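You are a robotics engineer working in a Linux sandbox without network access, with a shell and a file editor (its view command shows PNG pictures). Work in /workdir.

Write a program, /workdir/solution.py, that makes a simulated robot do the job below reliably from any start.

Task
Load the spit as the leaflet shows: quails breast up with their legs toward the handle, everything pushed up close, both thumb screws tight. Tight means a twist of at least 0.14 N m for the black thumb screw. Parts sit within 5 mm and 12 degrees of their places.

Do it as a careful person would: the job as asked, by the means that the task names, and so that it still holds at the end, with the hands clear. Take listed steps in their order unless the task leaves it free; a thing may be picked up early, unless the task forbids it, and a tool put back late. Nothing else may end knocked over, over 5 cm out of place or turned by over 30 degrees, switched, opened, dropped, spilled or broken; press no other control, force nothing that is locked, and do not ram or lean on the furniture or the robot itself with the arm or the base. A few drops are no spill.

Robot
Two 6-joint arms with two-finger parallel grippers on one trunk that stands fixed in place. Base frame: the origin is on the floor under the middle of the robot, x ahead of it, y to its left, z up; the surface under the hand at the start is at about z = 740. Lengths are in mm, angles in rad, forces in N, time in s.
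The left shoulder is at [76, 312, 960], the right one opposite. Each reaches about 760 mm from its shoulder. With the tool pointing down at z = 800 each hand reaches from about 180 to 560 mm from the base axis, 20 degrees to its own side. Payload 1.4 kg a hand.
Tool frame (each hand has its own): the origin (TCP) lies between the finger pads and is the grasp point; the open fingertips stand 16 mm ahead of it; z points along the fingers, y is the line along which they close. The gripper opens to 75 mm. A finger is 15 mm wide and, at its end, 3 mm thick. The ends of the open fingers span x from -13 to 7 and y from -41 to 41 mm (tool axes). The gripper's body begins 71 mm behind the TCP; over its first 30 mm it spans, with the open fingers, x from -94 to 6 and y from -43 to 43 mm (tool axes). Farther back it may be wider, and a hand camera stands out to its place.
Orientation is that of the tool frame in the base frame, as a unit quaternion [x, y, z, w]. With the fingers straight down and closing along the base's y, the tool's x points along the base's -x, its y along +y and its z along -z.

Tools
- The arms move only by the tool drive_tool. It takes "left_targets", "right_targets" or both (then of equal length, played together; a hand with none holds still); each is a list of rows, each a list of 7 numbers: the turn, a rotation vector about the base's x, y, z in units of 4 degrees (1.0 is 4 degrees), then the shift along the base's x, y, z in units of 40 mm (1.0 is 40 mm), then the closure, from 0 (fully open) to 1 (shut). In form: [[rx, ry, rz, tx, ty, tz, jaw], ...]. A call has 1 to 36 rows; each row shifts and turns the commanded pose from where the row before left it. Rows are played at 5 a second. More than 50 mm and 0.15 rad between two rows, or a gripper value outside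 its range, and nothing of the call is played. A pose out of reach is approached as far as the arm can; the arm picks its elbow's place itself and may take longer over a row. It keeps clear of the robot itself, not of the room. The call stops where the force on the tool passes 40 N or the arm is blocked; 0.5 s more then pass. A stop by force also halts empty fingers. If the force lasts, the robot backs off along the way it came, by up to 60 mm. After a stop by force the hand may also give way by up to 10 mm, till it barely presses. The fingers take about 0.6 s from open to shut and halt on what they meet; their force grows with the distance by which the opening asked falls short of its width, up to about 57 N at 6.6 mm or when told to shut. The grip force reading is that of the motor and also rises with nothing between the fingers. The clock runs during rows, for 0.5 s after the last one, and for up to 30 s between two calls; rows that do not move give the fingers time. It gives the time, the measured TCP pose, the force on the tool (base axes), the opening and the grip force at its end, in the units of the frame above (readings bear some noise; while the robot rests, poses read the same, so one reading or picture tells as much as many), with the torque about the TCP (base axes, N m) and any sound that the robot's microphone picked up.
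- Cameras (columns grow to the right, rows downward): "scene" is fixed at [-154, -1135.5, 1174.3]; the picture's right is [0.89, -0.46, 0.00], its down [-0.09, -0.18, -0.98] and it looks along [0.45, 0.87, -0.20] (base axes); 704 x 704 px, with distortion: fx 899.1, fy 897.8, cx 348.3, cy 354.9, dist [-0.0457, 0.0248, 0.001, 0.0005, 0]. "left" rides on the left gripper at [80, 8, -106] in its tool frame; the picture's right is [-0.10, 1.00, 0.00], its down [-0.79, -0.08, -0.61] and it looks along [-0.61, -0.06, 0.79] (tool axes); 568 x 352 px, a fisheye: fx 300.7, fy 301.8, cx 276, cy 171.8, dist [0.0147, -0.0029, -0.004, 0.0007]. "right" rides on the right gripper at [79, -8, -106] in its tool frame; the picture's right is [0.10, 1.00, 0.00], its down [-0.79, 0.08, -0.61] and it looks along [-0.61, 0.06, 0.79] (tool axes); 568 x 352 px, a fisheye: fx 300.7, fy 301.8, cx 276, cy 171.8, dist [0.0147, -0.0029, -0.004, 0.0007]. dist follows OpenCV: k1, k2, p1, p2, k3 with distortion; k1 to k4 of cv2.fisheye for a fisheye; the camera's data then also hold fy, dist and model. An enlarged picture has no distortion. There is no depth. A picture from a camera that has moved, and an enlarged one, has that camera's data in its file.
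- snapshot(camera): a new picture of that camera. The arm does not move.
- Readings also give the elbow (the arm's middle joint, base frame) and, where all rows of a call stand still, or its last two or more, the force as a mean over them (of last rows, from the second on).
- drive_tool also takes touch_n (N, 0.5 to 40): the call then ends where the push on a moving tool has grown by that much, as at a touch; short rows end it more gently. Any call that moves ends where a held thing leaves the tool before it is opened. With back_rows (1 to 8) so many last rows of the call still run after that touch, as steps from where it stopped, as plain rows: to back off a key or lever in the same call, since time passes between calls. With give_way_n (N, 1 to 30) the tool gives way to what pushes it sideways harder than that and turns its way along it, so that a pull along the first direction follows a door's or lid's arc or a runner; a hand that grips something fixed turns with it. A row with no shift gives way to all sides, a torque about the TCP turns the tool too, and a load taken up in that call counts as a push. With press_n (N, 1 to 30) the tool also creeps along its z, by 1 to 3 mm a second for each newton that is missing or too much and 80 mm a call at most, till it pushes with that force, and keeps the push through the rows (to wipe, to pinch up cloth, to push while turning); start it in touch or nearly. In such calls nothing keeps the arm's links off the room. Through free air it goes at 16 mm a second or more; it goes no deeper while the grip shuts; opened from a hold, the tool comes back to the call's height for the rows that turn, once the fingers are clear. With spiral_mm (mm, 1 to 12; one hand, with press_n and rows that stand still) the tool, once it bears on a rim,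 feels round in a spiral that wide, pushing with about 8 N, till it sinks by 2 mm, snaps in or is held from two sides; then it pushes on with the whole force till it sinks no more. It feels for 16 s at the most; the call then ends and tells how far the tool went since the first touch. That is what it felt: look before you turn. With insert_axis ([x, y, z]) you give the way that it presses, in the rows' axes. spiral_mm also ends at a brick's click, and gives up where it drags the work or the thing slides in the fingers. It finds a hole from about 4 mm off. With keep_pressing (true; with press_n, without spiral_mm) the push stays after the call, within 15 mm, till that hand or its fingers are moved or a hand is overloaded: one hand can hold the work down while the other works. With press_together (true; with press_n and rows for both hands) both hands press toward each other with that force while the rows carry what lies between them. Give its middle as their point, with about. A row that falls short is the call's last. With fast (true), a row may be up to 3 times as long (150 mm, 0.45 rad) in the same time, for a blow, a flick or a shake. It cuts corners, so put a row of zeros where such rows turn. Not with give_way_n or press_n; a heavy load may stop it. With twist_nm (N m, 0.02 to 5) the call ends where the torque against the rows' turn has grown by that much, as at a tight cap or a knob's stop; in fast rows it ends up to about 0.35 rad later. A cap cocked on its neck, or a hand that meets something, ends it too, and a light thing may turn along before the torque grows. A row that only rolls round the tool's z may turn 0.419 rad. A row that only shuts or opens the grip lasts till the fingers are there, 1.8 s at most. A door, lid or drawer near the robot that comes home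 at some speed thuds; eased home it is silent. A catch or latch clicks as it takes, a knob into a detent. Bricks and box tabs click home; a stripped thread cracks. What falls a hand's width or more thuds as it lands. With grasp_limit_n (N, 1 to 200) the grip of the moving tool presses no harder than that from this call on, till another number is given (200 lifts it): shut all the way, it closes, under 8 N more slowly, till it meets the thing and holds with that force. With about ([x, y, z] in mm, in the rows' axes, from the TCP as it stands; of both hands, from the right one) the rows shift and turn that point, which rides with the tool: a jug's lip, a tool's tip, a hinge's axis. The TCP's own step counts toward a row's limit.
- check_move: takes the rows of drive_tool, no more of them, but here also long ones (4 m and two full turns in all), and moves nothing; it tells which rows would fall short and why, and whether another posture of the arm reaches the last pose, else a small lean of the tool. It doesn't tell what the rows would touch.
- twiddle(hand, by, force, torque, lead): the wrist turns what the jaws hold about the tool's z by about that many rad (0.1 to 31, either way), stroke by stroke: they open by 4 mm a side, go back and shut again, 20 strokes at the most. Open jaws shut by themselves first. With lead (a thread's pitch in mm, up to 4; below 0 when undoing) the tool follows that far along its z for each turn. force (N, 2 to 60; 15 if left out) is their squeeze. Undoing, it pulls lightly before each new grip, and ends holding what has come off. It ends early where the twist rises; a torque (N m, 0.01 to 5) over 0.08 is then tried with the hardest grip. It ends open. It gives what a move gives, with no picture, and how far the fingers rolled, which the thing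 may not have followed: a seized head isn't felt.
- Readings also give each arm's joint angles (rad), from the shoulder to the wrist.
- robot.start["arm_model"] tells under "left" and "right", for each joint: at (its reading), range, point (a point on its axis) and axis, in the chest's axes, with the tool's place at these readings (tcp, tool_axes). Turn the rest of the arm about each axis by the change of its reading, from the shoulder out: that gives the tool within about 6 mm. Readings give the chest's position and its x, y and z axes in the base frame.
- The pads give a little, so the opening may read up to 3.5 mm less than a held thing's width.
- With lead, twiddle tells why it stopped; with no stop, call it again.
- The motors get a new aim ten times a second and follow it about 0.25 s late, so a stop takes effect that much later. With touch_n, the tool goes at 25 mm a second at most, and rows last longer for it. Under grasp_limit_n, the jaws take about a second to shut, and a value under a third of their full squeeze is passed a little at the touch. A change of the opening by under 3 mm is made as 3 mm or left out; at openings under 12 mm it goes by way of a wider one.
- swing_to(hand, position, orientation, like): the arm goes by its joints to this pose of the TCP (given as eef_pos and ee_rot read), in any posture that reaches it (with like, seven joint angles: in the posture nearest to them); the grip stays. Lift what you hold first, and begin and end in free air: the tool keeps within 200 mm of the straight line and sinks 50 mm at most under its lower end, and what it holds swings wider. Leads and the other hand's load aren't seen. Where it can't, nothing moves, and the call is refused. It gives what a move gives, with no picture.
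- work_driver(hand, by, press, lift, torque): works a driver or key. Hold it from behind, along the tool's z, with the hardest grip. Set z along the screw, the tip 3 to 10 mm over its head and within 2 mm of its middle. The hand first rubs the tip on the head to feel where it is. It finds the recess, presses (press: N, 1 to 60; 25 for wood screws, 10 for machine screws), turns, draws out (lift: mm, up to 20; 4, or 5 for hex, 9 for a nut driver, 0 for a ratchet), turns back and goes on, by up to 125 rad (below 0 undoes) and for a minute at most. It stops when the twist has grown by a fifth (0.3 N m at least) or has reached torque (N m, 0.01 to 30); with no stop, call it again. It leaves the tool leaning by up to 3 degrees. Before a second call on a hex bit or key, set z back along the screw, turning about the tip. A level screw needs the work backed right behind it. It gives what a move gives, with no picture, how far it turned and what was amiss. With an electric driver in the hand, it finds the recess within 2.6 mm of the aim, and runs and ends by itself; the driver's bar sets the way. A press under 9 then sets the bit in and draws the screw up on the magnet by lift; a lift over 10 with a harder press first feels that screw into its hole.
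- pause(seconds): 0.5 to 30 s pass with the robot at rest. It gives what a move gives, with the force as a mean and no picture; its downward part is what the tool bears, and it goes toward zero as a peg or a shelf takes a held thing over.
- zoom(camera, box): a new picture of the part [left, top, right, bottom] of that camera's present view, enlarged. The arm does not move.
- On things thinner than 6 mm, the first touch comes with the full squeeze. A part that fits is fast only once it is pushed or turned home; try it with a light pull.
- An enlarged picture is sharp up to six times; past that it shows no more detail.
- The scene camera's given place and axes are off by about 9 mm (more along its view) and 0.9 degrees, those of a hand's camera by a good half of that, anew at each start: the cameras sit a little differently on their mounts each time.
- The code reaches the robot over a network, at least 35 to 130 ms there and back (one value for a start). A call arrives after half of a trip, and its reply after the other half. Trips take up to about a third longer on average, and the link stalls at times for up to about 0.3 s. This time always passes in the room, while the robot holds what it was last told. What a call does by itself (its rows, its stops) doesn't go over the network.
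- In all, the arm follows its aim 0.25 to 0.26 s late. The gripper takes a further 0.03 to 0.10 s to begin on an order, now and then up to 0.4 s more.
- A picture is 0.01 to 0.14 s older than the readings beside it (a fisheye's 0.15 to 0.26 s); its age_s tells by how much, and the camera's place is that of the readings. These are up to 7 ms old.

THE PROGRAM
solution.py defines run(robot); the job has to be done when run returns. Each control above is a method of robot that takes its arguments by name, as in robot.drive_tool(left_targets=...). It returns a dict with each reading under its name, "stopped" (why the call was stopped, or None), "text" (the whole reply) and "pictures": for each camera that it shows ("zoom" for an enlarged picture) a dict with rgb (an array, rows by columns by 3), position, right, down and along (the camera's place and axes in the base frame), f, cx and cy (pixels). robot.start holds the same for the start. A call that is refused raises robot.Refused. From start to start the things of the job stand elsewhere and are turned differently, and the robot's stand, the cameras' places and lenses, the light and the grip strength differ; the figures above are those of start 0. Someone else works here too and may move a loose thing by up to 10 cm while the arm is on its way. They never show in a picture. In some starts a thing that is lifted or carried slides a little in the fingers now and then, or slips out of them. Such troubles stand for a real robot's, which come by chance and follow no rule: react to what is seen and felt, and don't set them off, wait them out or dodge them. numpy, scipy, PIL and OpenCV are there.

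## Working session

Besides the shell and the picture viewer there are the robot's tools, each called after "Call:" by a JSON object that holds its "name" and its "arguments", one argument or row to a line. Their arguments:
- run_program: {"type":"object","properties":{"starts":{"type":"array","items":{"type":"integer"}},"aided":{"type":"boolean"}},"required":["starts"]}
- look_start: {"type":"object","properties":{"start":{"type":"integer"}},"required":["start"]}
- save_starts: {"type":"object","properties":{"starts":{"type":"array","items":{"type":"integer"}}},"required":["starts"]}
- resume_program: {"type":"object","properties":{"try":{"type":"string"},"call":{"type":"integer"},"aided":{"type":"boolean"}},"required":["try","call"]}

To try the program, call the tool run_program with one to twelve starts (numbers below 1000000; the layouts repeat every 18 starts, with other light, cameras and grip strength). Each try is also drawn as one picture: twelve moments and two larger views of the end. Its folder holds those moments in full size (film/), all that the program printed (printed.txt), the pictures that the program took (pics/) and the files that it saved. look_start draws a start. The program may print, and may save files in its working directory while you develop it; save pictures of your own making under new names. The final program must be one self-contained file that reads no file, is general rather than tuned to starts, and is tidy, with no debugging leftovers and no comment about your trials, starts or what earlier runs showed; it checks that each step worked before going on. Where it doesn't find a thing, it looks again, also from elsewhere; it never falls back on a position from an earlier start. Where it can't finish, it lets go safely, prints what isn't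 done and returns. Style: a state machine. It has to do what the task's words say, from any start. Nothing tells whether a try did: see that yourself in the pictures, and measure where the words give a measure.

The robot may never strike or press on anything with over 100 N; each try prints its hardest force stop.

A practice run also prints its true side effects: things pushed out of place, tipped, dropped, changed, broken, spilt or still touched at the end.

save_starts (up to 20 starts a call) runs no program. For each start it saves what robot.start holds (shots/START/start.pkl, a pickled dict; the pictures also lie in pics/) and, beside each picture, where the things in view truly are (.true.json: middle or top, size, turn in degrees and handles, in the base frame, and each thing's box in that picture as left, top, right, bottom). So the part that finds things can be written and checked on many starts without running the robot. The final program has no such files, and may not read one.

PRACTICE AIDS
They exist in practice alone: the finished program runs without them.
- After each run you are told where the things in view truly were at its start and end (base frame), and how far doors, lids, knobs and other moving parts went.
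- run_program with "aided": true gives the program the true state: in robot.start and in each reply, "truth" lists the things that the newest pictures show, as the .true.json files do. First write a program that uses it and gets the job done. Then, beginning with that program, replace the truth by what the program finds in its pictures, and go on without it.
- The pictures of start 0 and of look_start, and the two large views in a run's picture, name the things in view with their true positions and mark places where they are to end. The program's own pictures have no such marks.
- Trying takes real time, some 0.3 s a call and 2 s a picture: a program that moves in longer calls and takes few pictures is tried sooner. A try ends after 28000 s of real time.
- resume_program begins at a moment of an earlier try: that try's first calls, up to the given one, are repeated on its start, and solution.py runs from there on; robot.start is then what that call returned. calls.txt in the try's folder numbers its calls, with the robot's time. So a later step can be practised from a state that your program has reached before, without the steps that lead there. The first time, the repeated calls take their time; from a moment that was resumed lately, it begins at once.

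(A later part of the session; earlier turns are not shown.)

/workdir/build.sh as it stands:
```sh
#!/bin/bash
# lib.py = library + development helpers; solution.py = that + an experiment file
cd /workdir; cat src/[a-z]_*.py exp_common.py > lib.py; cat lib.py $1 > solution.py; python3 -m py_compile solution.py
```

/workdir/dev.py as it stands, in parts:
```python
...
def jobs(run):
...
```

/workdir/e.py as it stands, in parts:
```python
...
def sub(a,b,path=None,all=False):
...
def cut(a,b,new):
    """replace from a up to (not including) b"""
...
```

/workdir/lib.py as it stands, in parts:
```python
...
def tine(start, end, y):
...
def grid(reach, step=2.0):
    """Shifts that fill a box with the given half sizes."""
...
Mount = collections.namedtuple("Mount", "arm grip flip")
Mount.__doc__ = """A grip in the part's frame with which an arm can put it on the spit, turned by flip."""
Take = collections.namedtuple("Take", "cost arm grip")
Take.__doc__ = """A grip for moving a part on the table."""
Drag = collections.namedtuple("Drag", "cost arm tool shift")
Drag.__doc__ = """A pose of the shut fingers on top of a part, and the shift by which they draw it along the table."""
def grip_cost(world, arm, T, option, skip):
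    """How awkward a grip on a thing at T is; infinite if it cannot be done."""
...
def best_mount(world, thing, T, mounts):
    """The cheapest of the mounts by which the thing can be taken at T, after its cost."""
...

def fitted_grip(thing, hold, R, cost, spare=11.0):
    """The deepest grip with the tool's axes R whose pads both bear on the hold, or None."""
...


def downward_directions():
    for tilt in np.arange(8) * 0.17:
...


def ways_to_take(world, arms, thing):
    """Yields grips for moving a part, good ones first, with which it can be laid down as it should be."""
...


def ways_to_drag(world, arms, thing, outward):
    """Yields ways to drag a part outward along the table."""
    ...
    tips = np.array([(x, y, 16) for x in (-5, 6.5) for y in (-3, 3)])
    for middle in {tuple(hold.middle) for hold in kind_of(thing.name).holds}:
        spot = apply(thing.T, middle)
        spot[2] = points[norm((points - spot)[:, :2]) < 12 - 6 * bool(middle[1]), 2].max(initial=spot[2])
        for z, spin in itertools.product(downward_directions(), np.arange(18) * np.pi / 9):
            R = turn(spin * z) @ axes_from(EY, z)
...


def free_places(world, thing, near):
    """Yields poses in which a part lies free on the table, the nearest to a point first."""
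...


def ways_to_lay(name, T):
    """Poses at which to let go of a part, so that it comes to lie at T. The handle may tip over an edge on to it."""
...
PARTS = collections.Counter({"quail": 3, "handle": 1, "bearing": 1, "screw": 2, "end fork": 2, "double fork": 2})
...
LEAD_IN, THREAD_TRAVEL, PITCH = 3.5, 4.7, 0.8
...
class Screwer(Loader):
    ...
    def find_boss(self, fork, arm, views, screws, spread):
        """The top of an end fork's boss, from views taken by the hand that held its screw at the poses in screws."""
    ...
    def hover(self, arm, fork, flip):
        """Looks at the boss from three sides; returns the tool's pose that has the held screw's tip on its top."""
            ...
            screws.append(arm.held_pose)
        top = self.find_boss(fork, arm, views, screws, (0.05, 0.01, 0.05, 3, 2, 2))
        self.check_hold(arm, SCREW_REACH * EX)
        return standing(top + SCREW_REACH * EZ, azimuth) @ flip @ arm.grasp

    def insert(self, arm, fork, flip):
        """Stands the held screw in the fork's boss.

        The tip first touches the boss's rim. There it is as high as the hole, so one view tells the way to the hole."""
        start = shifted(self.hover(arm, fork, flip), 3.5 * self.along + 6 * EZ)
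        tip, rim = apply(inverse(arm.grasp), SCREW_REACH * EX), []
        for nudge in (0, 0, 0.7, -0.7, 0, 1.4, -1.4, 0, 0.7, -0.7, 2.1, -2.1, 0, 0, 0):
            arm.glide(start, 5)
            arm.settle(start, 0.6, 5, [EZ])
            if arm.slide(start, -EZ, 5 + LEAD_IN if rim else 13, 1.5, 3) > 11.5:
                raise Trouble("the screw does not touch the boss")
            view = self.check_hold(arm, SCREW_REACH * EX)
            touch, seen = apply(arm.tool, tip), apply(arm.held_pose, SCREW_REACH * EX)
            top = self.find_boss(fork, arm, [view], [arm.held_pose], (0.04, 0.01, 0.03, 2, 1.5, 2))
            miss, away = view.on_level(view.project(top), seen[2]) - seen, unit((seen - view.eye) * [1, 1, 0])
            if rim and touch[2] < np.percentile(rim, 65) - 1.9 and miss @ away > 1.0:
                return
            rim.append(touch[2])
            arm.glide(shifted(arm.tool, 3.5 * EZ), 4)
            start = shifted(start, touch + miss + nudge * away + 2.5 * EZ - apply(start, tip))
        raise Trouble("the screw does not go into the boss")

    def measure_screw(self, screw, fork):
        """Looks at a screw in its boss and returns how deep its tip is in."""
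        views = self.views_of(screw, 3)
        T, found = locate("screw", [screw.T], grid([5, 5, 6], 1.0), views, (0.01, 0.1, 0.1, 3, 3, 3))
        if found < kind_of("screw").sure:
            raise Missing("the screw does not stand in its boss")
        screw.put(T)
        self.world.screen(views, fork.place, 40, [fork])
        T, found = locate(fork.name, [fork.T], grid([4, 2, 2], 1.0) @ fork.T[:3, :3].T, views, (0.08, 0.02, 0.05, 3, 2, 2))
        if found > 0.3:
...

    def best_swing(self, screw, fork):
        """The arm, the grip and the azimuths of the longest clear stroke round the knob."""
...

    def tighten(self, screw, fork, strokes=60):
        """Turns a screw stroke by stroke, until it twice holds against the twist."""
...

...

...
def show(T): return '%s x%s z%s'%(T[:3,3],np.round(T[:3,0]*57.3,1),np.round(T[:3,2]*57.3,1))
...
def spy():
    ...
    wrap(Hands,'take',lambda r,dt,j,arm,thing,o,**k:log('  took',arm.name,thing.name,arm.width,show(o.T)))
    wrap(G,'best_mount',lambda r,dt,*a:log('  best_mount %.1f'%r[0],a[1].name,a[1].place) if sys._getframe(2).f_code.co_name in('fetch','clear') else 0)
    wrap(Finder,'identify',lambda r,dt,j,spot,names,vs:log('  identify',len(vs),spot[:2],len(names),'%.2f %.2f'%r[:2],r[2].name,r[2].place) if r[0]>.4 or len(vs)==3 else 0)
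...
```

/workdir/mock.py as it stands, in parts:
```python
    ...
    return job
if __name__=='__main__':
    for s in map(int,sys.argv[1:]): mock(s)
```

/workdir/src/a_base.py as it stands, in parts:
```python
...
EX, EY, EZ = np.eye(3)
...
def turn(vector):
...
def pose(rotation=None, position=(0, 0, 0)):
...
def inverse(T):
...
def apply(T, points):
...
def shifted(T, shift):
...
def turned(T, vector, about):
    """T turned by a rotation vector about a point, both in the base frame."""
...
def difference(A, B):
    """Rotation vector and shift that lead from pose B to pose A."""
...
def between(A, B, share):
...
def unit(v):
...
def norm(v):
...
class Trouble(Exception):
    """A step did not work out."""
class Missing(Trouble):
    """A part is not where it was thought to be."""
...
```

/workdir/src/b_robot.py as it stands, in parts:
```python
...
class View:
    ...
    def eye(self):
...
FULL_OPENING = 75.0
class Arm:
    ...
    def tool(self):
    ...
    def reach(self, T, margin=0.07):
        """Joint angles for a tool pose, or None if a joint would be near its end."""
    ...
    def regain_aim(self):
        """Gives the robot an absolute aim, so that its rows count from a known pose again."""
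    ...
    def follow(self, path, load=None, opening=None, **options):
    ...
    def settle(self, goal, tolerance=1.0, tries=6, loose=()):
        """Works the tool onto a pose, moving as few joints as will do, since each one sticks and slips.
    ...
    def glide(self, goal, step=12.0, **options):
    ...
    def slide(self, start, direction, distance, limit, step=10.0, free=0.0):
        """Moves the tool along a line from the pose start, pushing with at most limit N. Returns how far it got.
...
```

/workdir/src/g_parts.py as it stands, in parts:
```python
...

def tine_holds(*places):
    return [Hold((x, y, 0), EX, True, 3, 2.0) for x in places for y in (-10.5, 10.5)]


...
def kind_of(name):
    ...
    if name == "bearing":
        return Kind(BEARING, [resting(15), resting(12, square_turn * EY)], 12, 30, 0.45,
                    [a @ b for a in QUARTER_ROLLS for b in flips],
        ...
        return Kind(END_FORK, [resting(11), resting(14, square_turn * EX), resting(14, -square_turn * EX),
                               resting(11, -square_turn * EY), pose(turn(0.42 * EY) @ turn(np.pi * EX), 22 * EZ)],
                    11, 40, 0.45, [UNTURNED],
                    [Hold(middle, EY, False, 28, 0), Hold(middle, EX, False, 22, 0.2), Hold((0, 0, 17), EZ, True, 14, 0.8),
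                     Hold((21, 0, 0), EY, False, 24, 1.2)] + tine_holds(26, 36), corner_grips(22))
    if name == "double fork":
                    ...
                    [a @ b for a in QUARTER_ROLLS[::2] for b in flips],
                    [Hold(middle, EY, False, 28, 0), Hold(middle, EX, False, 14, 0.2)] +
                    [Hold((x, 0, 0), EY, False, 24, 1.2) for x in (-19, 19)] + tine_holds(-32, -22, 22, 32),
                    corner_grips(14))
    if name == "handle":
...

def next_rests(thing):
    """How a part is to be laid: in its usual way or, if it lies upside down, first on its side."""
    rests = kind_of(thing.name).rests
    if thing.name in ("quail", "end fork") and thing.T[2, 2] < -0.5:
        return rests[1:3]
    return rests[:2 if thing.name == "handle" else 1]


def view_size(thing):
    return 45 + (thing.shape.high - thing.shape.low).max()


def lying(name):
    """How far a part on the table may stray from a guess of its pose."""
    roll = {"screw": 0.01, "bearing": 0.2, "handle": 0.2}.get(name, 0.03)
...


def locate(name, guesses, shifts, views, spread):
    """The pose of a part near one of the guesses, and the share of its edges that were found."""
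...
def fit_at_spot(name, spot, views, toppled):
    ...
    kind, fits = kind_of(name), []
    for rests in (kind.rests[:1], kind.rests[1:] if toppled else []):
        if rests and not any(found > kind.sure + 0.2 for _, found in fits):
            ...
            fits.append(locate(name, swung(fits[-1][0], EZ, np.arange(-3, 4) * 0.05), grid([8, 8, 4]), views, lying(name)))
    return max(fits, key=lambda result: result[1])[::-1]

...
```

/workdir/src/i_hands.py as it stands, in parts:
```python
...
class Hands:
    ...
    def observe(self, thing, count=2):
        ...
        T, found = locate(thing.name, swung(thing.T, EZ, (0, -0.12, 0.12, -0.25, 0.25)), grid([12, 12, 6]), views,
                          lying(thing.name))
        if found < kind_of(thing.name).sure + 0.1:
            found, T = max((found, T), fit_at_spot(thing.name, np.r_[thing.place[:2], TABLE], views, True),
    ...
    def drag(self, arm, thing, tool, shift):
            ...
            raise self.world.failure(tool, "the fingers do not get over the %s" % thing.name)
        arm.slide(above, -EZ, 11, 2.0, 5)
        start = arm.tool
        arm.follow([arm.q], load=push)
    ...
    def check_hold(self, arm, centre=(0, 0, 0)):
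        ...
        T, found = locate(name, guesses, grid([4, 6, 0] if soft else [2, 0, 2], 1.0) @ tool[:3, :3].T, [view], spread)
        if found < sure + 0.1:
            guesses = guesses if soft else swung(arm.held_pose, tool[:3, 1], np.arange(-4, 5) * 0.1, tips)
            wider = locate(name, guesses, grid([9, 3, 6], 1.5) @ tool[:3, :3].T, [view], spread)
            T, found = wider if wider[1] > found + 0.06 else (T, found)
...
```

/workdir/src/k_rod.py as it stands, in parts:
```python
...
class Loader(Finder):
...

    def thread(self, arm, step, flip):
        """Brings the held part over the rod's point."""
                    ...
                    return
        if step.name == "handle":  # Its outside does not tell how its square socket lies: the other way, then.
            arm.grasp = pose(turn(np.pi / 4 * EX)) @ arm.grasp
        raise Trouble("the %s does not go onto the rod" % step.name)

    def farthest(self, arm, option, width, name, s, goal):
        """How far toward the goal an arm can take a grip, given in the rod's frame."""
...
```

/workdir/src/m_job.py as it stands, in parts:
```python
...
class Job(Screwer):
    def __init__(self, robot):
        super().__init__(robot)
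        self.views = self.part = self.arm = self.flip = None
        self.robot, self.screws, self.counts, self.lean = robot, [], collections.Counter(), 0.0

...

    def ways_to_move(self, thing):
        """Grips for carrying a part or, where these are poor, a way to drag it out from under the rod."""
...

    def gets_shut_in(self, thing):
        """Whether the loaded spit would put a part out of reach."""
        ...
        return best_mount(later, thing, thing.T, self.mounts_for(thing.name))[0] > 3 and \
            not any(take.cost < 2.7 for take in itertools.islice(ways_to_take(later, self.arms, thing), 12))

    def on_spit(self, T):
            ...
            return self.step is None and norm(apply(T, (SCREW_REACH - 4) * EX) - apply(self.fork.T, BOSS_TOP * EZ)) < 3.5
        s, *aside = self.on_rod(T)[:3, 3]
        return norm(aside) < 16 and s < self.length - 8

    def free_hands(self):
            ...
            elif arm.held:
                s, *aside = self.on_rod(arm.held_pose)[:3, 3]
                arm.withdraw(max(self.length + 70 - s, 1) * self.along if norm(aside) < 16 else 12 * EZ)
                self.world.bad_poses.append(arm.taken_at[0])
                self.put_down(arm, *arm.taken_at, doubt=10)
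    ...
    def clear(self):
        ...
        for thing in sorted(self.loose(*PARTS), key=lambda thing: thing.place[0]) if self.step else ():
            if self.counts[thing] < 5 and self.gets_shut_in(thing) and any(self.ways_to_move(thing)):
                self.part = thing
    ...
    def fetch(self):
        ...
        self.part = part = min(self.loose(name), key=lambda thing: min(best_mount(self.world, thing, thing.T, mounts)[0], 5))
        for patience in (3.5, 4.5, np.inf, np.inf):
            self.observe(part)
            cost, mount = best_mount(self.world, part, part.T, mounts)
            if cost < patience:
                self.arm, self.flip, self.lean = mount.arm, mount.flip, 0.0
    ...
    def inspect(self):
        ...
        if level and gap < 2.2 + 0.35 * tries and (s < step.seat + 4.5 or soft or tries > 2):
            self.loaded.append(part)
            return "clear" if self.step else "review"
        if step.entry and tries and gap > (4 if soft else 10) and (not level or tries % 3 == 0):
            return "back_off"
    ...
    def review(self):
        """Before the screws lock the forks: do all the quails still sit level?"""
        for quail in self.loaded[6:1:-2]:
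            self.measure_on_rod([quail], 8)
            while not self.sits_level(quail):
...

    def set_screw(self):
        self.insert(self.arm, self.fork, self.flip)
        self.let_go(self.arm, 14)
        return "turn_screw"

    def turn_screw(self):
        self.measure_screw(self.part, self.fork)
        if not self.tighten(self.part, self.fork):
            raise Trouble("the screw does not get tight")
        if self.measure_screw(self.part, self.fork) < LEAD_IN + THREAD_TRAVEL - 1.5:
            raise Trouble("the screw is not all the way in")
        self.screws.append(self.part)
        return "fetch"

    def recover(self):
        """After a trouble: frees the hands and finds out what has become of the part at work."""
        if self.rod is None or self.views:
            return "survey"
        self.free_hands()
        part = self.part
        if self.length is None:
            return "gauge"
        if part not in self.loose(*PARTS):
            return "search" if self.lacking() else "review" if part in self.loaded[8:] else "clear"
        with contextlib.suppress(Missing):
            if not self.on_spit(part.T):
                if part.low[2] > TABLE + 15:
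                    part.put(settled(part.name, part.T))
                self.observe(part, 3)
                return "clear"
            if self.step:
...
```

```bash
cd /workdir && cat > ed4.py <<'EOF'
from e import *
sub('''        if found < sure + 0.1:
            guesses = guesses if soft else swung(arm.held_pose, tool[:3, 1], np.arange(-4, 5) * 0.1, tips)
''','''        if found < sure + 0.1 and not soft:
            guesses = swung(arm.held_pose, tool[:3, 1], np.arange(-4, 5) * 0.1, tips)
''')
# C: thread
cut('''    def thread(self, arm, step, flip):''','''    def farthest''','''    def off_rod(self, T):
        return norm(self.on_rod(T)[1:3, 3])

    def work_in(self, arm, step, flip, s):
        """With the rod's point in the held part: rolls it, a little more each time, until the square section goes in."""
        rolls = [0.0] + [0.14, -0.14, 0.3, -0.3] * (step.name != "quail") + [0.55, 0.78, -0.55] * (step.name in ("bearing", "handle"))
        for roll in rolls:
            grasp = inverse(flip) @ pose(turn(roll * EX)) @ flip @ arm.grasp
            start = self.slot(s, *self.on_rod(arm.held_pose)[1:3, 3] * 0.7) @ flip @ grasp
            if self.can_pass(arm, start, arm.width, step.name, 0.04):
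                arm.glide(start, 8)
                if arm.slide(start, -self.along, 17, 9, 9) > 13:
                    arm.grasp = grasp
                    return True
        return False

    def thread(self, arm, step, flip):
        """Brings the held part over the rod's point."""
        waiting, safe = self.stops(step)
        mouth = self.length + kind_of(step.name).half
        self.go(arm, self.slot(waiting) @ flip @ arm.grasp)
        for lift in (0, 1.5, -1.5):
            arm.glide_toward(self.slot(mouth + 9) @ flip @ arm.grasp, 12)
            view = self.check_hold(arm)
            arm.grasp = inverse(self.against_rod(arm, arm.held_pose, view)) @ arm.tool
            start = self.slot(mouth + 5, 0, lift) @ flip @ arm.grasp
            arm.glide_toward(start, 5)
            arm.settle(start, 1.3, 4, [self.along])
            got = arm.slide(start, -self.along, 32, 4, 11)
            if got > 14 and self.off_rod(arm.held_pose) < 7 and (got > 28 or self.work_in(arm, step, flip, mouth - 12)):
                arm.slide(self.slot(mouth - 27) @ flip @ arm.grasp, -self.along, mouth - 27 - safe, 9, 25)
                if self.station(arm.held_pose) < safe + 8 and self.off_rod(arm.held_pose) < 8:
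                    return
            arm.slide(arm.tool, self.along, mouth + 5 - self.station(arm.held_pose), 6, 25)
        raise Trouble("the %s does not go onto the rod" % step.name)

''')
sub('''        s, *aside = self.on_rod(T)[:3, 3]
        return norm(aside) < 16 and s < self.length - 8
''','''        return self.off_rod(T) < 14 and self.station(T) < self.length - 10 - 12 * (self.part.name != "handle")
''')
sub('''                s, *aside = self.on_rod(arm.held_pose)[:3, 3]
                arm.withdraw(max(self.length + 70 - s, 1) * self.along if norm(aside) < 16 else 12 * EZ)
''','''                way_off = max(self.length + 70 - self.station(arm.held_pose), 1) * self.along
                arm.withdraw(way_off if self.off_rod(arm.held_pose) < 20 else 12 * EZ)
''')
# K: screws
cut('''        top = self.find_boss(fork, arm, views, screws, (0.05, 0.01, 0.05, 3, 2, 2))''','''    def measure_screw''','''        top = self.find_boss(fork, arm, views, screws, (0.05, 0.01, 0.05, 3, 2, 2))
        self.check_hold(arm, SCREW_REACH * EX)
        return standing(top + SCREW_REACH * EZ, azimuth) @ flip @ arm.grasp

    def insert(self, arm, fork, flip):
        """Feels for the hole with the held screw; tells whether the screw stands in it.

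        The hand's camera tells well how far to the side the hole lies, so the tip seeks along the line of sight."""
        aim = self.hover(arm, fork, flip)
        tip, top = apply(inverse(arm.grasp), SCREW_REACH * EX), apply(aim @ inverse(arm.grasp), SCREW_REACH * EX)
        away = unit((top - (aim @ arm.mount)[:3, 3]) * [1, 1, 0])
        across, rims, sides = np.cross(EZ, away), [top[2]], [0.0]

        def depth():
            return np.percentile(rims, 60) - apply(arm.tool, tip)[2]

        for ahead in (0, -1.3, 1.3, 0, -2.6, 2.6, -0.7, 0.7):
            start = shifted(aim, (np.percentile(rims, 60) - top[2] + 3) * EZ + ahead * away + np.mean(sides[-3:]) * across)
            arm.glide(start, 5)
            arm.settle(start, 0.6, 5, [EZ])
            arm.slide(start, -EZ, LEAD_IN + 5, 1.5, 3)
            if 1.2 < depth() < LEAD_IN:
                arm.slide(arm.tool, -EZ, LEAD_IN + 2.5 - depth(), 3.0, 3)
            view = self.check_hold(arm, SCREW_REACH * EX)
            seen = apply(arm.held_pose, SCREW_REACH * EX)
            miss = self.find_boss(fork, arm, [view], [arm.held_pose], (0.04, 0.01, 0.03, 2, 1.5, 2)) - seen
            sunk = miss @ np.cross(across, unit(view.eye - seen))
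            if depth() > 2.2 and depth() + sunk > 4.6 and abs(miss @ across) < 1.8:
                return True
            rims.append(apply(arm.tool, tip)[2])
            sides.append((apply(arm.tool, tip) + miss - top) @ across)
            arm.glide(shifted(arm.tool, (3 + max(depth(), 0)) * EZ), 4)
        return False

''')
cut('''    def tighten(self, screw, fork, strokes=60):''',None,'''    def turn_knob(self, screw, fork, undo=False):
        """Turns a screw stroke by stroke until it twice holds against the twist, or undoes it by one stroke.

        The hand keeps a little toward the stand, so that it does not draw the fork away from the quail."""
        arm, option, first, last = self.best_swing(screw, fork)
        first, last = (last, first) if undo else (first, last)
        knob, middle, held_up = screw.place - 1.2 * self.along, (first + last) / 2, 0

        def arc(start, end, step):
            return [arm.reach(standing(knob, start + (end - start) * share) @ option.T, 0.0)
                    for share in eased(abs(end - start) / step)]

        def azimuth():
            y = arm.tool[:3, 1]
            return middle + (np.arctan2(-y[0], y[1]) - middle + np.pi) % (2 * np.pi) - np.pi

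        self.use(arm, option.width + option.spare)
        self.go(arm, backed(standing(knob, first) @ option.T, APPROACH))
        arm.glide(standing(knob, first) @ option.T, 8)
        for _ in range(60):
            if arm.settle(standing(knob, first) @ option.T, 1.0, 4, [EZ]) > 3.5:
                raise self.world.failure(standing(knob, first) @ option.T, "the fingers do not get round the knob")
            arm.set_fingers(0, grasp_limit_n=30)
            if abs(arm.width + 1 - option.width) > 3:
                raise Trouble("the fingers missed the screw's knob")
            arm.follow(arc(first, max(last, first - 0.8), 0.05) if held_up else arc(first, last, 0.1),
                       twist_nm=1.0 if undo else 0.25)
            turned_by = first - azimuth()
            held_up = (held_up + 1 if turned_by < 0.35 else 1) if "torque grew" in (arm.stopped or "") else 0
            knob[2] = max(knob[2] - PITCH * turned_by / (2 * np.pi), screw.place[2] - THREAD_TRAVEL)
            arm.set_fingers(option.width + option.spare)
            if not arm.in_step:
                arm.regain_aim()
            if held_up == 2 or undo:
                break
            arm.follow(arc(azimuth(), first, 0.125))
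        screw.put(pose(screw.T[:3, :3], np.r_[screw.place[:2], knob[2]]))
        arm.withdraw(-35 * arm.tool[:3, 2])
        return held_up == 2
''')
cut('''    def set_screw(self):''','''    def recover(self):''','''    def set_screw(self):
        if not any(self.insert(self.arm, self.fork, self.flip) for _ in range(3)):
            raise Trouble("the screw does not go into the boss")
        self.let_go(self.arm, 14)
        return "turn_screw"

    def turn_screw(self):
        self.measure_screw(self.part, self.fork)
        if not self.turn_knob(self.part, self.fork):
            raise Trouble("the screw does not get tight")
        if self.measure_screw(self.part, self.fork) < LEAD_IN + THREAD_TRAVEL - 1.5:
            raise Trouble("the screw is not all the way in")
        handle = self.loaded[-1]
        self.measure_on_rod([handle])
        if self.station(handle.T) > self.handle_seat + 1.8 and self.count("close up the parts", 20) < 3:
            return "close_up"
        self.screws.append(self.part)
        return "fetch"

    def close_up(self):
        """The turning has drawn the parts apart, as the handle shows: undoes the screw and pushes them up again."""
        handle = self.loaded[-1]
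        shift = (self.handle_seat - self.station(handle.T)) * self.along
        self.turn_knob(self.part, self.fork, undo=True)
        self.push_home(handle, LEAFLET_STEPS[-1], UNTURNED, 10)
        for thing in (self.part, self.fork):
            thing.put(shifted(thing.T, 0.7 * shift))
        return "turn_screw"

''')
sub('''            self.loaded.append(part)
            return "clear" if self.step else "review"''','''            self.loaded.append(part)
            self.handle_seat = s
            return "clear" if self.step else "review"''')
sub('''        self.views = self.part = self.arm = self.flip = None
''','''        self.views = self.part = self.arm = self.flip = self.handle_seat = None
''')
EOF
python3 ed4.py
```

```text
(no output)
```

```bash
cd /workdir && cat > ed5.py <<'EOF'
from e import *
sub('''            self.handle_seat = s
''','')
sub('''        """Before the screws lock the forks: do all the quails still sit level?"""
''','''        """Before the screws lock the forks: do all the quails still sit level?"""
        self.handle_seat = self.station(self.loaded[-1].T)
''')
sub('self.handle_seat + 1.8','self.handle_seat + 2.5')
sub('''        raise Trouble("the %s does not go onto the rod" % step.name)
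''','''        if step.name == "handle":  # Its outside does not tell how its square socket lies: the other way, then.
            arm.grasp = pose(turn(np.pi / 4 * EX)) @ arm.grasp
        raise Trouble("the %s does not go onto the rod" % step.name)
''')
sub('''        rolls = [0.0] + [0.14, -0.14, 0.3, -0.3] * (step.name != "quail") + [0.55, 0.78, -0.55] * (step.name in ("bearing", "handle"))
        for roll in rolls:
''','''        rolls = (0, 0.14, -0.14, 0.3, -0.3, 0.55, 0.78, -0.78, -0.55)
        for roll in rolls[:{"quail": 1, "end fork": 5, "double fork": 5}.get(step.name)]:
''')
# E
sub('''Take = collections.namedtuple("Take", "cost arm grip")
Take.__doc__ = """A grip for moving a part on the table."""
''','''Lay = collections.namedtuple("Lay", "cost rest T")
Lay.__doc__ = """A pose above the origin from which a part, when it is let go, tips into a rest."""
Take = collections.namedtuple("Take", "cost arm grip lays")
Take.__doc__ = """A grip for moving a part on the table, and the lays that it allows."""
''')
cut('''def fitted_grip(''','''def downward_directions''','''def ways_to_lay(name, rests):
    kind = kind_of(name)
    angles = {"handle": (0.2,), "bearing": (0.2, 0.38), "quail": (0.3, 0.55)}.get(name, (0.25, 0.45))
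    axes = {"handle": [EX], "bearing": [EY], "quail": [EX]}.get(name, [EX, EY])
    tips = [np.zeros(3)] + [way * angle * axis for way in (1, -1) for angle in angles for axis in axes]
    lays = []
    for rest, alike, tip in itertools.product(rests, kind.alike, tips):
        T = turned(rest @ alike, tip, rest[:3, 3])
        rise = np.subtract(*(apply(level, kind.shape.corners)[:, 2].min() for level in (rest, T)))
        lays.append(Lay(1.5 * norm(tip), rest, shifted(T, rise * EZ)))
    return lays


def tilt_cost(tilt):
    return np.where(tilt < 1.22, 0.3 * tilt + 0.5 * tilt ** 2, np.inf)


@functools.cache
def hand_corners(opening):
    return np.concatenate([apply(piece.T, piece.shape.corners) for piece in hand_at(np.eye(4), opening)])


def lean_costs(heights, tool, opening, room):
    """How awkwardly a hand at a pose in a part's frame leans, for each row that gives heights above the table."""
    low = (apply(tool, hand_corners(round(opening))) @ heights[:, :3].T + heights[:, 3]).min(0)
    return np.where(low > room, tilt_cost(np.arccos(np.clip(-heights[:, :3] @ tool[:3, 2], -1, 1))), np.inf)


def fitted_grips(thing, hold, R, cost, spare=11.0):
    """Yields the grips with the tool's axes R whose pads both bear on the hold, the deepest first."""
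    middle = apply(thing.T, hold.middle)
    x, y, z = ((apply(thing.T, thing.shape.points) - middle) @ R).T
    own = np.abs(y) < hold.width / 2 + 8
    for depth in (9, 6.5, 4, 2, 0, -2, -4, -6)[2 * (thing.name == "handle"):]:
        back, thick = (np.interp(depth - z, (0, 27, 49, 60), values) for values in ((-7, -34, -67, -96), (3, 8, 15, 21)))
        swept = (z < depth + 1.5) & (x < 6.5) & (x > back - 2)
        borne = y[own & (z < depth - 2.5) & (x < 3.5) & (x > back + 1)]
        if not len(borne) or min(borne.max(), -borne.min()) < (0.46 * hold.width - 0.4 if hold.round else 0.4 * hold.width):
            return
        width, centre = np.ptp(y[swept & own]), (y[swept & own].max() + y[swept & own].min()) / 2
        tool = pose(R, middle + R @ (-2, centre, depth - 16))
        if width + spare < FULL_OPENING and (np.abs(y - centre) - thick > (width + spare) / 2 + 2)[swept & ~own].all() \\
                and apply(tool, hand_corners(round(width + spare)))[:, 2].min() > TABLE + 2.5:
            yield Grip(inverse(thing.T) @ tool, width, cost + 0.06 * max(4 - depth, 0), spare, max(width - hold.width, 0))


''')
cut('''def ways_to_take(''','''def ways_to_drag''','''def ways_to_take(world, arms, thing, rests):
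    """Yields grips for moving a part, good ones first, with which it can be laid in one of the rests."""
    lays, options, spins = ways_to_lay(thing.name, rests), [], np.arange(24)[:, None] * np.pi / 12
    heights, tipping = np.array([lay.T[2] for lay in lays]), np.array([lay.cost for lay in lays])
    into, now = inverse(thing.T), thing.T[2:3] - (0, 0, 0, TABLE)
    for hold, z in itertools.product(kind_of(thing.name).holds, downward_directions()):
        axis = thing.T[:3, :3] @ hold.axis
        across = unit(np.cross(z, axis + 1e-3 * EY))
        closings = across * np.cos(spins) + np.cross(z, across) * np.sin(spins)
        askew = (np.arcsin if hold.round else np.arccos)(np.minimum(np.abs(closings @ axis), 1))
        for k in np.flatnonzero(askew < (0.45 if hold.round or thing.name == "quail" else 0.8)):
            tool = pose(np.c_[np.cross(closings[k], z), closings[k], z], apply(thing.T, hold.middle) - 16 * z)
            leans = lean_costs(np.r_[now, heights], into @ tool, hold.width + 11, -3.0)
            lean = max(leans[0], (leans[1:] + tipping).min())
            options.append((hold.cost + 2.5 * askew[k] + 0.5 * abs(closings[k, 2]) + lean, hold, tool))
    for cost, hold, tool in sorted((option for option in options if np.isfinite(option[0])), key=lambda option: option[0]):
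        able = [arm for arm in arms if arm.reach(tool, 0.06) is not None]
        for option in fitted_grips(thing, hold, tool[:3, :3], cost) if able else ():
            costs = lean_costs(heights, option.T, option.width + option.spare, 2.5) + tipping
            fitting = [lays[k] for k in np.argsort(costs)[:4] if np.isfinite(costs[k])]
            if fitting:
                takes = [Take(grip_cost(world, arm, thing.T, option, (thing,)), arm, option, fitting) for arm in able]
                yield from (take for take in takes if np.isfinite(take.cost))
                break


def best_takes(world, arms, thing, rests):
    return sorted(itertools.islice(ways_to_take(world, arms, thing, rests), 24), key=lambda take: take.cost)[:8]


def takes_in_the_open(arms, thing):
    """The best grips for righting a toppled part if it lay on a bare table, turned this way or that."""
    poses = [pose(turn(yaw * EZ) @ thing.T[:3, :3], (420, 100, thing.place[2])) for yaw in np.arange(3) * 2.1]
    return [take for T in poses for take in best_takes(World(), arms, Thing(thing.name, thing.shape, T), next_rests(thing))[:2]]


''')
sub('''    for middle in {tuple(hold.middle) for hold in kind_of(thing.name).holds}:
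        spot = apply(thing.T, middle)
        spot[2] = points[norm((points - spot)[:, :2]) < 12 - 6 * bool(middle[1]), 2].max(initial=spot[2])
''','''    for x in (0, -20, 20, -38, 38) if thing.name == "handle" else (0,):
        spot = apply(thing.T, x * EX)
        spot[2] = points[norm((points - spot)[:, :2]) < 12, 2].max(initial=spot[2])
''')
cut('''def free_places(''',None,'''def free_places(world, thing, rest, near):
    """Yields level poses at which a part lies free on the table, the nearest to a point first."""
    for x, y in sorted(itertools.product(range(260, 631, 35), range(-515, 516, 35)), key=lambda spot: norm(spot - near)):
        for yaw in np.arange(12) * np.pi / 6 if cv2.pointPolygonTest(world.border, (x, y), True) > 55 else ():
            place = pose(turn(yaw * EZ), (x, y, TABLE))
            if world.gap([Thing("", thing.shape, place @ rest)], (thing,), 20.0) >= 20:
                yield place


def plan_transfer(world, later, takes, thing, mounts):
    """One of the takes, and a pose to let go at, from which the thing comes to lie where a mount can take it.

    later is the world as it will be by then."""
    best, least = (np.inf, None, None), min(take.cost + take.grip.cost for take in takes)
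    handy = np.array([400, 150 * np.mean([mount.arm.side for mount in mounts])])
    for count, place in enumerate(free_places(later, thing, takes[0].lays[0].rest, handy)):
        if best[0] < least + 2 + 0.004 * count:
            break
        afterwards = {}
        for take, lay in ((take, lay) for take in takes for lay in take.lays):
            if id(lay.rest) not in afterwards:
                afterwards[id(lay.rest)] = min(best_mount(later, thing, place @ lay.rest, mounts)[0], 8.0)
            cost = afterwards[id(lay.rest)] + take.cost + lay.cost
            if cost + take.grip.cost < best[0]:
                cost += grip_cost(world, take.arm, place @ lay.T, take.grip, (thing,))
                best = min(best, (cost, take, place @ lay.T), key=lambda entry: entry[0])
    if best[1] is None:
        raise Trouble("there is no place to lay the %s" % thing.name)
    return best[1:]
''')
cut('''def next_rests(thing):''','''def view_size''','''def next_rests(thing):
    """How a part is to be laid: in its usual way or, if it lies upside down, first on its side."""
    rests = kind_of(thing.name).rests
    if thing.name in ("quail", "end fork") and thing.T[2, 2] < -0.5:
        return rests[1:3]
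    return rests[:2 if thing.name in ("handle", "bearing") else 1]


def is_toppled(thing):
    return all(thing.T[2, :3] @ (rest @ alike)[2, :3] < 0.9
               for rest in next_rests(thing) for alike in kind_of(thing.name).alike)


''')
cut('''def lying(name):''','''def locate''','''def lying(name, toppled=False):
    """How far a part on the table may stray from a guess of its pose."""
    roll = {"screw": 0.01, "bearing": 0.2, "handle": 0.2}.get(name, 0.2 if toppled else 0.03)
    return roll, 0.1 if toppled or name == "screw" else 0.03, 0.1, 5, 5, 5


''')
cut('''    for rests in (kind.rests[:1], kind.rests[1:] if toppled else []):''','''    return max(fits, key=lambda result: result[1])[::-1]''','''    for rests, spread in ((kind.rests[:1], lying(name)), (kind.rests[1:] * toppled, lying(name, True))):
        if rests and not any(found > kind.sure + 0.2 for _, found in fits):
            guesses = [pose(turn(yaw * EZ), spot) @ rest for rest in rests for yaw in np.arange(24) * np.pi / 12]
            fits.append(locate(name, guesses, grid([18 if name in ("screw", "bearing") else 30] * 2 + [10]), views, spread))
            fits.append(locate(name, swung(fits[-1][0], EZ, np.arange(-3, 4) * 0.05), grid([8, 8, 4]), views, spread))
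''')
sub('''                          lying(thing.name))
        if found < kind_of(thing.name).sure + 0.1:''','''                          lying(thing.name, is_toppled(thing)))
        if found < kind_of(thing.name).sure + 0.1:''')
sub('''[resting(15), resting(12, square_turn * EY)], 12, 30, 0.45,''','''[resting(15), resting(15, np.pi / 4 * EX), resting(12, square_turn * EY)], 12, 30, 0.45,''')
sub('''                               resting(11, -square_turn * EY), pose(turn(0.42 * EY) @ turn(np.pi * EX), 22 * EZ)],''',
'''                               resting(11, -square_turn * EY), resting(21, np.pi * EX),
                               pose(turn(0.42 * EY) @ turn(np.pi * EX), 22 * EZ)],''')
sub('''def tine_holds(*places):
    return [Hold((x, y, 0), EX, True, 3, 2.0) for x in places for y in (-10.5, 10.5)]
''','''def fork_holds(length, tine_places):
    """Across a fork's block, along it at its middle or at a corner, and on a tine."""
    return ([Hold((0, 0, 0), EY, False, 28, 0), Hold((0, 0, 0), EX, False, length, 0.2)] +
            [Hold((0, y, z), EX, False, length, 0.6) for y in (-9, 9) for z in (-7.5, 7.5)] +
            [Hold((x, y, 0), EX, True, 3, 2.5) for x in tine_places for y in (-10.5, 10.5)])
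''')
sub('''                    [Hold(middle, EY, False, 28, 0), Hold(middle, EX, False, 22, 0.2), Hold((0, 0, 17), EZ, True, 14, 0.8),
                     Hold((21, 0, 0), EY, False, 24, 1.2)] + tine_holds(26, 36), corner_grips(22))''',
'''                    fork_holds(22, (26, 36)) + [Hold((0, 0, 17), EZ, True, 14, 1.0), Hold((21, 0, 0), EY, False, 24, 1.2)],
                    corner_grips(22))''')
sub('''                    [Hold(middle, EY, False, 28, 0), Hold(middle, EX, False, 14, 0.2)] +
                    [Hold((x, 0, 0), EY, False, 24, 1.2) for x in (-19, 19)] + tine_holds(-32, -22, 22, 32),
''','''                    fork_holds(14, (-32, -22, 22, 32)) + [Hold((x, 0, 0), EY, False, 24, 1.2) for x in (-19, 19)] +
                    [Hold(middle, EZ, False, 22, 0.1)],
''')
# H
sub('''        arm.slide(above, -EZ, 11, 2.0, 5)
''','''        if arm.slide(above, -EZ, 13, 2.0, 5) > 11.5:
            raise self.world.failure(tool, "the fingers do not touch the %s" % thing.name)
''')
cut('''    def ways_to_move(self, thing):''','''    def gets_shut_in''','''    def ways_to_move(self, thing, mounts):
        """Grips for carrying a part, the grips for it afterwards, and a way to drag it if carrying is awkward.

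        A toppled part that is hard to right where it lies is first taken into the open as it is."""
        takes = best_takes(self.world, self.arms, thing, next_rests(thing))
        if is_toppled(thing) and (not takes or takes[0].cost > 3.5):
            later = takes_in_the_open(self.arms, thing)
            if later and (not takes or takes[0].cost > min(take.cost for take in later) + 1.2):
                rest = settled(thing.name, thing.T)
                plain = best_takes(self.world, self.arms, thing, [pose(rest[:3, :3], (rest[2, 3] - TABLE) * EZ)])
                if plain and (not takes or plain[0].cost < takes[0].cost - 1):
                    takes, mounts = plain, [Mount(arm, take.grip, None) for take in later for arm in self.arms]
        if thing.name == "quail" or (takes and (takes[0].cost < 4.5 or thing.name == "end fork")):
            return takes, mounts, None
        outward = -self.rod.T[:3, 1]
        drags = itertools.islice(ways_to_drag(self.world, self.arms, thing, outward), 20)
        return takes, mounts, min((drag for drag in drags if not takes or drag.shift @ outward > 30),
                                  key=lambda drag: drag.cost, default=None)

    def transfer(self, thing, mounts):
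        """Lays a part where, and how, it can be taken for the spit, or at least drags it nearer; then looks at it."""
        takes, mounts, drag = self.ways_to_move(thing, mounts)
        if drag:
            before = thing.T
            self.drag(drag.arm, thing, drag.tool, drag.shift)
            places = [thing.T, before, between(before, thing.T, 0.5)]
        elif takes:
            take, T = plan_transfer(self.world, self.finished_world(), takes, thing, mounts)
            self.lift(take.arm, thing, take.grip)
            self.put_down(take.arm, T @ take.arm.grasp)
            places = [thing.T]
        else:
            raise Trouble("no hand gets at the %s" % thing.name)
        for T in places:
            thing.put(T)
            with contextlib.suppress(Missing):
                return self.observe(thing)
        raise Missing("the %s is not where it was put" % thing.name)

''')
sub('''            not any(take.cost < 2.7 for take in itertools.islice(ways_to_take(later, self.arms, thing), 12))''',
'''            not any(take.cost < 2.7 for take in best_takes(later, self.arms, thing, next_rests(thing)))''')
sub('''            if self.counts[thing] < 5 and self.gets_shut_in(thing) and any(self.ways_to_move(thing)):''',
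'''            if self.counts[thing] < 6 and self.gets_shut_in(thing) and any(self.ways_to_move(thing, None)[::2]):''')
sub('''        for patience in (3.5, 4.5, np.inf, np.inf):
            self.observe(part)
''','''        self.observe(part)
        for patience in (3.5, 4.0, 4.5, 6.0, np.inf, np.inf, np.inf):
''')
EOF
python3 ed5.py && ./build.sh exp9.py && python3 lint.py; cat > t34.py <<'EOF'
from dev import *
def plan(j,t):
    mounts=j.mounts_for(t.name); t0=time.time()
    for k in range(6):
        c,m=best_mount(j.world,t,t.T,mounts)
        print('  ',t.name,show(t.T),'mount %.1f'%c,'%.0fs'%(time.time()-t0),flush=True)
        if c<3.5+.5*k: return
        takes,ms,drag=j.ways_to_move(t,mounts)
        if drag: print('    DRAG',drag.cost,drag.shift,takes[0].cost if takes else None); t.put(shifted(t.T,drag.shift)); continue
        if not takes: print('    NONE'); return
        take,T=plan_transfer(j.world,j.finished_world(),takes,t,ms)
        S=settled(t.name,T); a=t.T@take.grip.T; b=T@take.grip.T
        print('    %s %s c%.1f own %.1f w%.0f give %.0f'%('stage' if ms is not mounts else 'move',take.arm.name,take.cost,take.grip.cost,take.grip.width,take.grip.give),'tips',apply(take.grip.T,(0,0,16)),'y',take.grip.T[:3,1]*10,'tilt %.0f->%.0f'%(57.3*np.arccos(-a[2,2]),57.3*np.arccos(-b[2,2])),'short %.0f'%(57.3*norm(difference(T,S)[:3])))
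        t.put(S)
if __name__=='__main__':
  for run,call in [('046_start1',300),('046_start2',315),('046_start4',460),('046_start13',2000),('046_start0',540),('046_start17',119),('046_start17',860)]:
    J=jobs(run); c=min(J,key=lambda k:abs(k-call)); j,s=J[c]; print(run,c,s,j.part and j.part.name)
    for t in j.loose(*PARTS):
        if t.name!='screw' and (is_toppled(t) or t is j.part or t.place[0]>j.rod.place[0]+40): plan(j,t)
EOF
timeout 900 python3 t34.py
```

```text
unused globals []
unknown attrs ['CORNER', 'SIZE', 'STEP']
unused attrs ['__doc__', 'advance', 'back_off', 'change_hands', 'close_up', 'fetch', 'find_parts', 'gauge', 'give_up', 'inspect', 'on_level', 'recover', 'review', 'set_screw', 'shoot', 'torque', 'turn_screw']
bad call take 1011
long lines []
046_start1 298 recover end fork
   handle [ 588.9 -343.6  753.1] x[-37.5  43.3   0.2] z[ 0.1 -0.1 57.3] mount 1.0 0s
   end fork [338.6  32.9 755.3] x[ 52.8 -22.2  -0.4] z[-22.2 -52.8   0.8] mount inf 0s
    move right c2.0 own 1.4 w22 give 0 tips [0.1 9.2 4.7] y [-10.   -0.2  -0.2] tilt 49->15 short 26
   end fork [330.  10. 751.] x[-28.7 -49.6   0. ] z[ 0.   0.  57.3] mount 0.4 3s
046_start2 316 recover quail
   quail [ 546.5 -295.9  767.8] x[ -9.3 -56.5  -2. ] z[  0.4   2.  -57.3] mount inf 0s
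    move right c3.0 own 2.3 w51 give 0 tips [-7.8  1.3  3.3] y [-0.   7.8  6.2] tilt 39->35 short 17
   quail [ 400. -445.  767.] x[-49.6  28.6   0. ] z[28.6 49.6  0. ] mount inf 3s
    move right c2.7 own 2.3 w54 give 0 tips [-9.4 -2.6  3.9] y [-0.  -5.3  8.5] tilt 39->35 short 32
   quail [ 505.  -235.   761.5] x[-28.6  49.6   0. ] z[ 0.   0.  57.3] mount 0.8 3s
   end fork [687.2 436.1 749.3] x[12.5 55.9  0.8] z[-1.2 -0.6 57.3] mount inf 0s
    move left c2.4 own 1.4 w26 give 4 tips [1.6 5.1 5.7] y [9.9 0.8 1. ] tilt 39->38 short 0
   end fork [505.  10. 751.] x[28.7 49.6  0. ] z[ 0.   0.  57.3] mount 0.9 2s
046_start4 461 fetch bearing
   end fork [589.5 413.1 750.6] x[-16.4 -54.9  -1. ] z[-1.6 -0.5 57.3] mount inf 0s
    move left c0.9 own 0.2 w28 give 0 tips [ 0.6 -0.2 -4.4] y [-0.1 10.  -0.1] tilt 19->19 short 0
   end fork [330.  45. 751.] x[49.6 28.6  0. ] z[ 0.   0.  57.3] mount 0.3 1s
   double fork [536.7 231.7 753.1] x[-57.2  -3.4  -0.1] z[-0.1 -0.4 57.3] mount inf 0s
    move left c1.0 own 0.6 w14 give 0 tips [0. 2. 2.] y [-10.   0.  -0.] tilt 0->0 short 0
   double fork [400. 115. 751.] x[-57.3   0.    0. ] z[ 0.   0.  57.3] mount 0.3 2s
   bearing [543.1 285.9 753.9] x[ -0.5  -0.1 -57.3] z[37.9 42.9 -0.4] mount inf 0s
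    move left c2.8 own 1.5 w32 give 2 tips [-1.  -1.3  1.2] y [-0.   6.6  7.5] tilt 29->39 short 22
   bearing [295. 115. 755.] x[28.7 49.6  0. ] z[ 35.1 -20.3 -40.5] mount 0.2 2s
046_start13 505 recover end fork
   end fork [444.  143.2 753.7] x[-44.5  36.    0.1] z[36.  44.5 -0.5] mount inf 0s
    move left c2.7 own 2.3 w23 give 9 tips [ 1.3 -1.8 12.6] y [-9.8 -0.4  2. ] tilt 39->27 short 26
   end fork [400. 150. 751.] x[57.3  0.   0. ] z[ 0.   0.  57.3] mount 1.0 3s
046_start0 533 recover quail
   quail [564.   61.7 762.9] x[ -4.3 -57.1  -0.3] z[ 0.2 -0.4 57.3] mount inf 0s
    move left c2.8 own 1.0 w55 give 1 tips [-2.5  3.7 -6.8] y [-0.6  9.6  2.8] tilt 19->20 short 0
   quail [330.  255.  761.5] x[57.3  0.   0. ] z[ 0.   0.  57.3] mount 1.5 4s
046_start17 113 clear None
   handle [ 629.2 -146.1  753.3] x[-9.9 56.4 -1.2] z[-0.8  1.1 57.3] mount inf 0s
    DRAG -0.26959637477835674 [-32.6 -83.9   0. ] None
   handle [ 596.6 -230.   753.3] x[-9.9 56.4 -1.2] z[-0.8  1.1 57.3] mount inf 4s
    move right c2.1 own 1.3 w28 give 1 tips [-21.9  -0.3  -0.6] y [-0.  -9.2  3.8] tilt 29->23 short 11
   handle [400.  -25.  753.3] x[ 49.6 -28.7   0. ] z[-20.3 -35.1  40.5] mount 0.9 5s
   double fork [765.1  -4.6 750.5] x[ 5.7 57.   0.3] z[ 3.3 -0.6 57.2] mount inf 0s
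    NONE
046_start17 853 recover double fork
   double fork [668.2  78.6 750.9] x[57.3  0.5 -0.4] z[ 0.4 -0.1 57.3] mount inf 0s
    NONE
```

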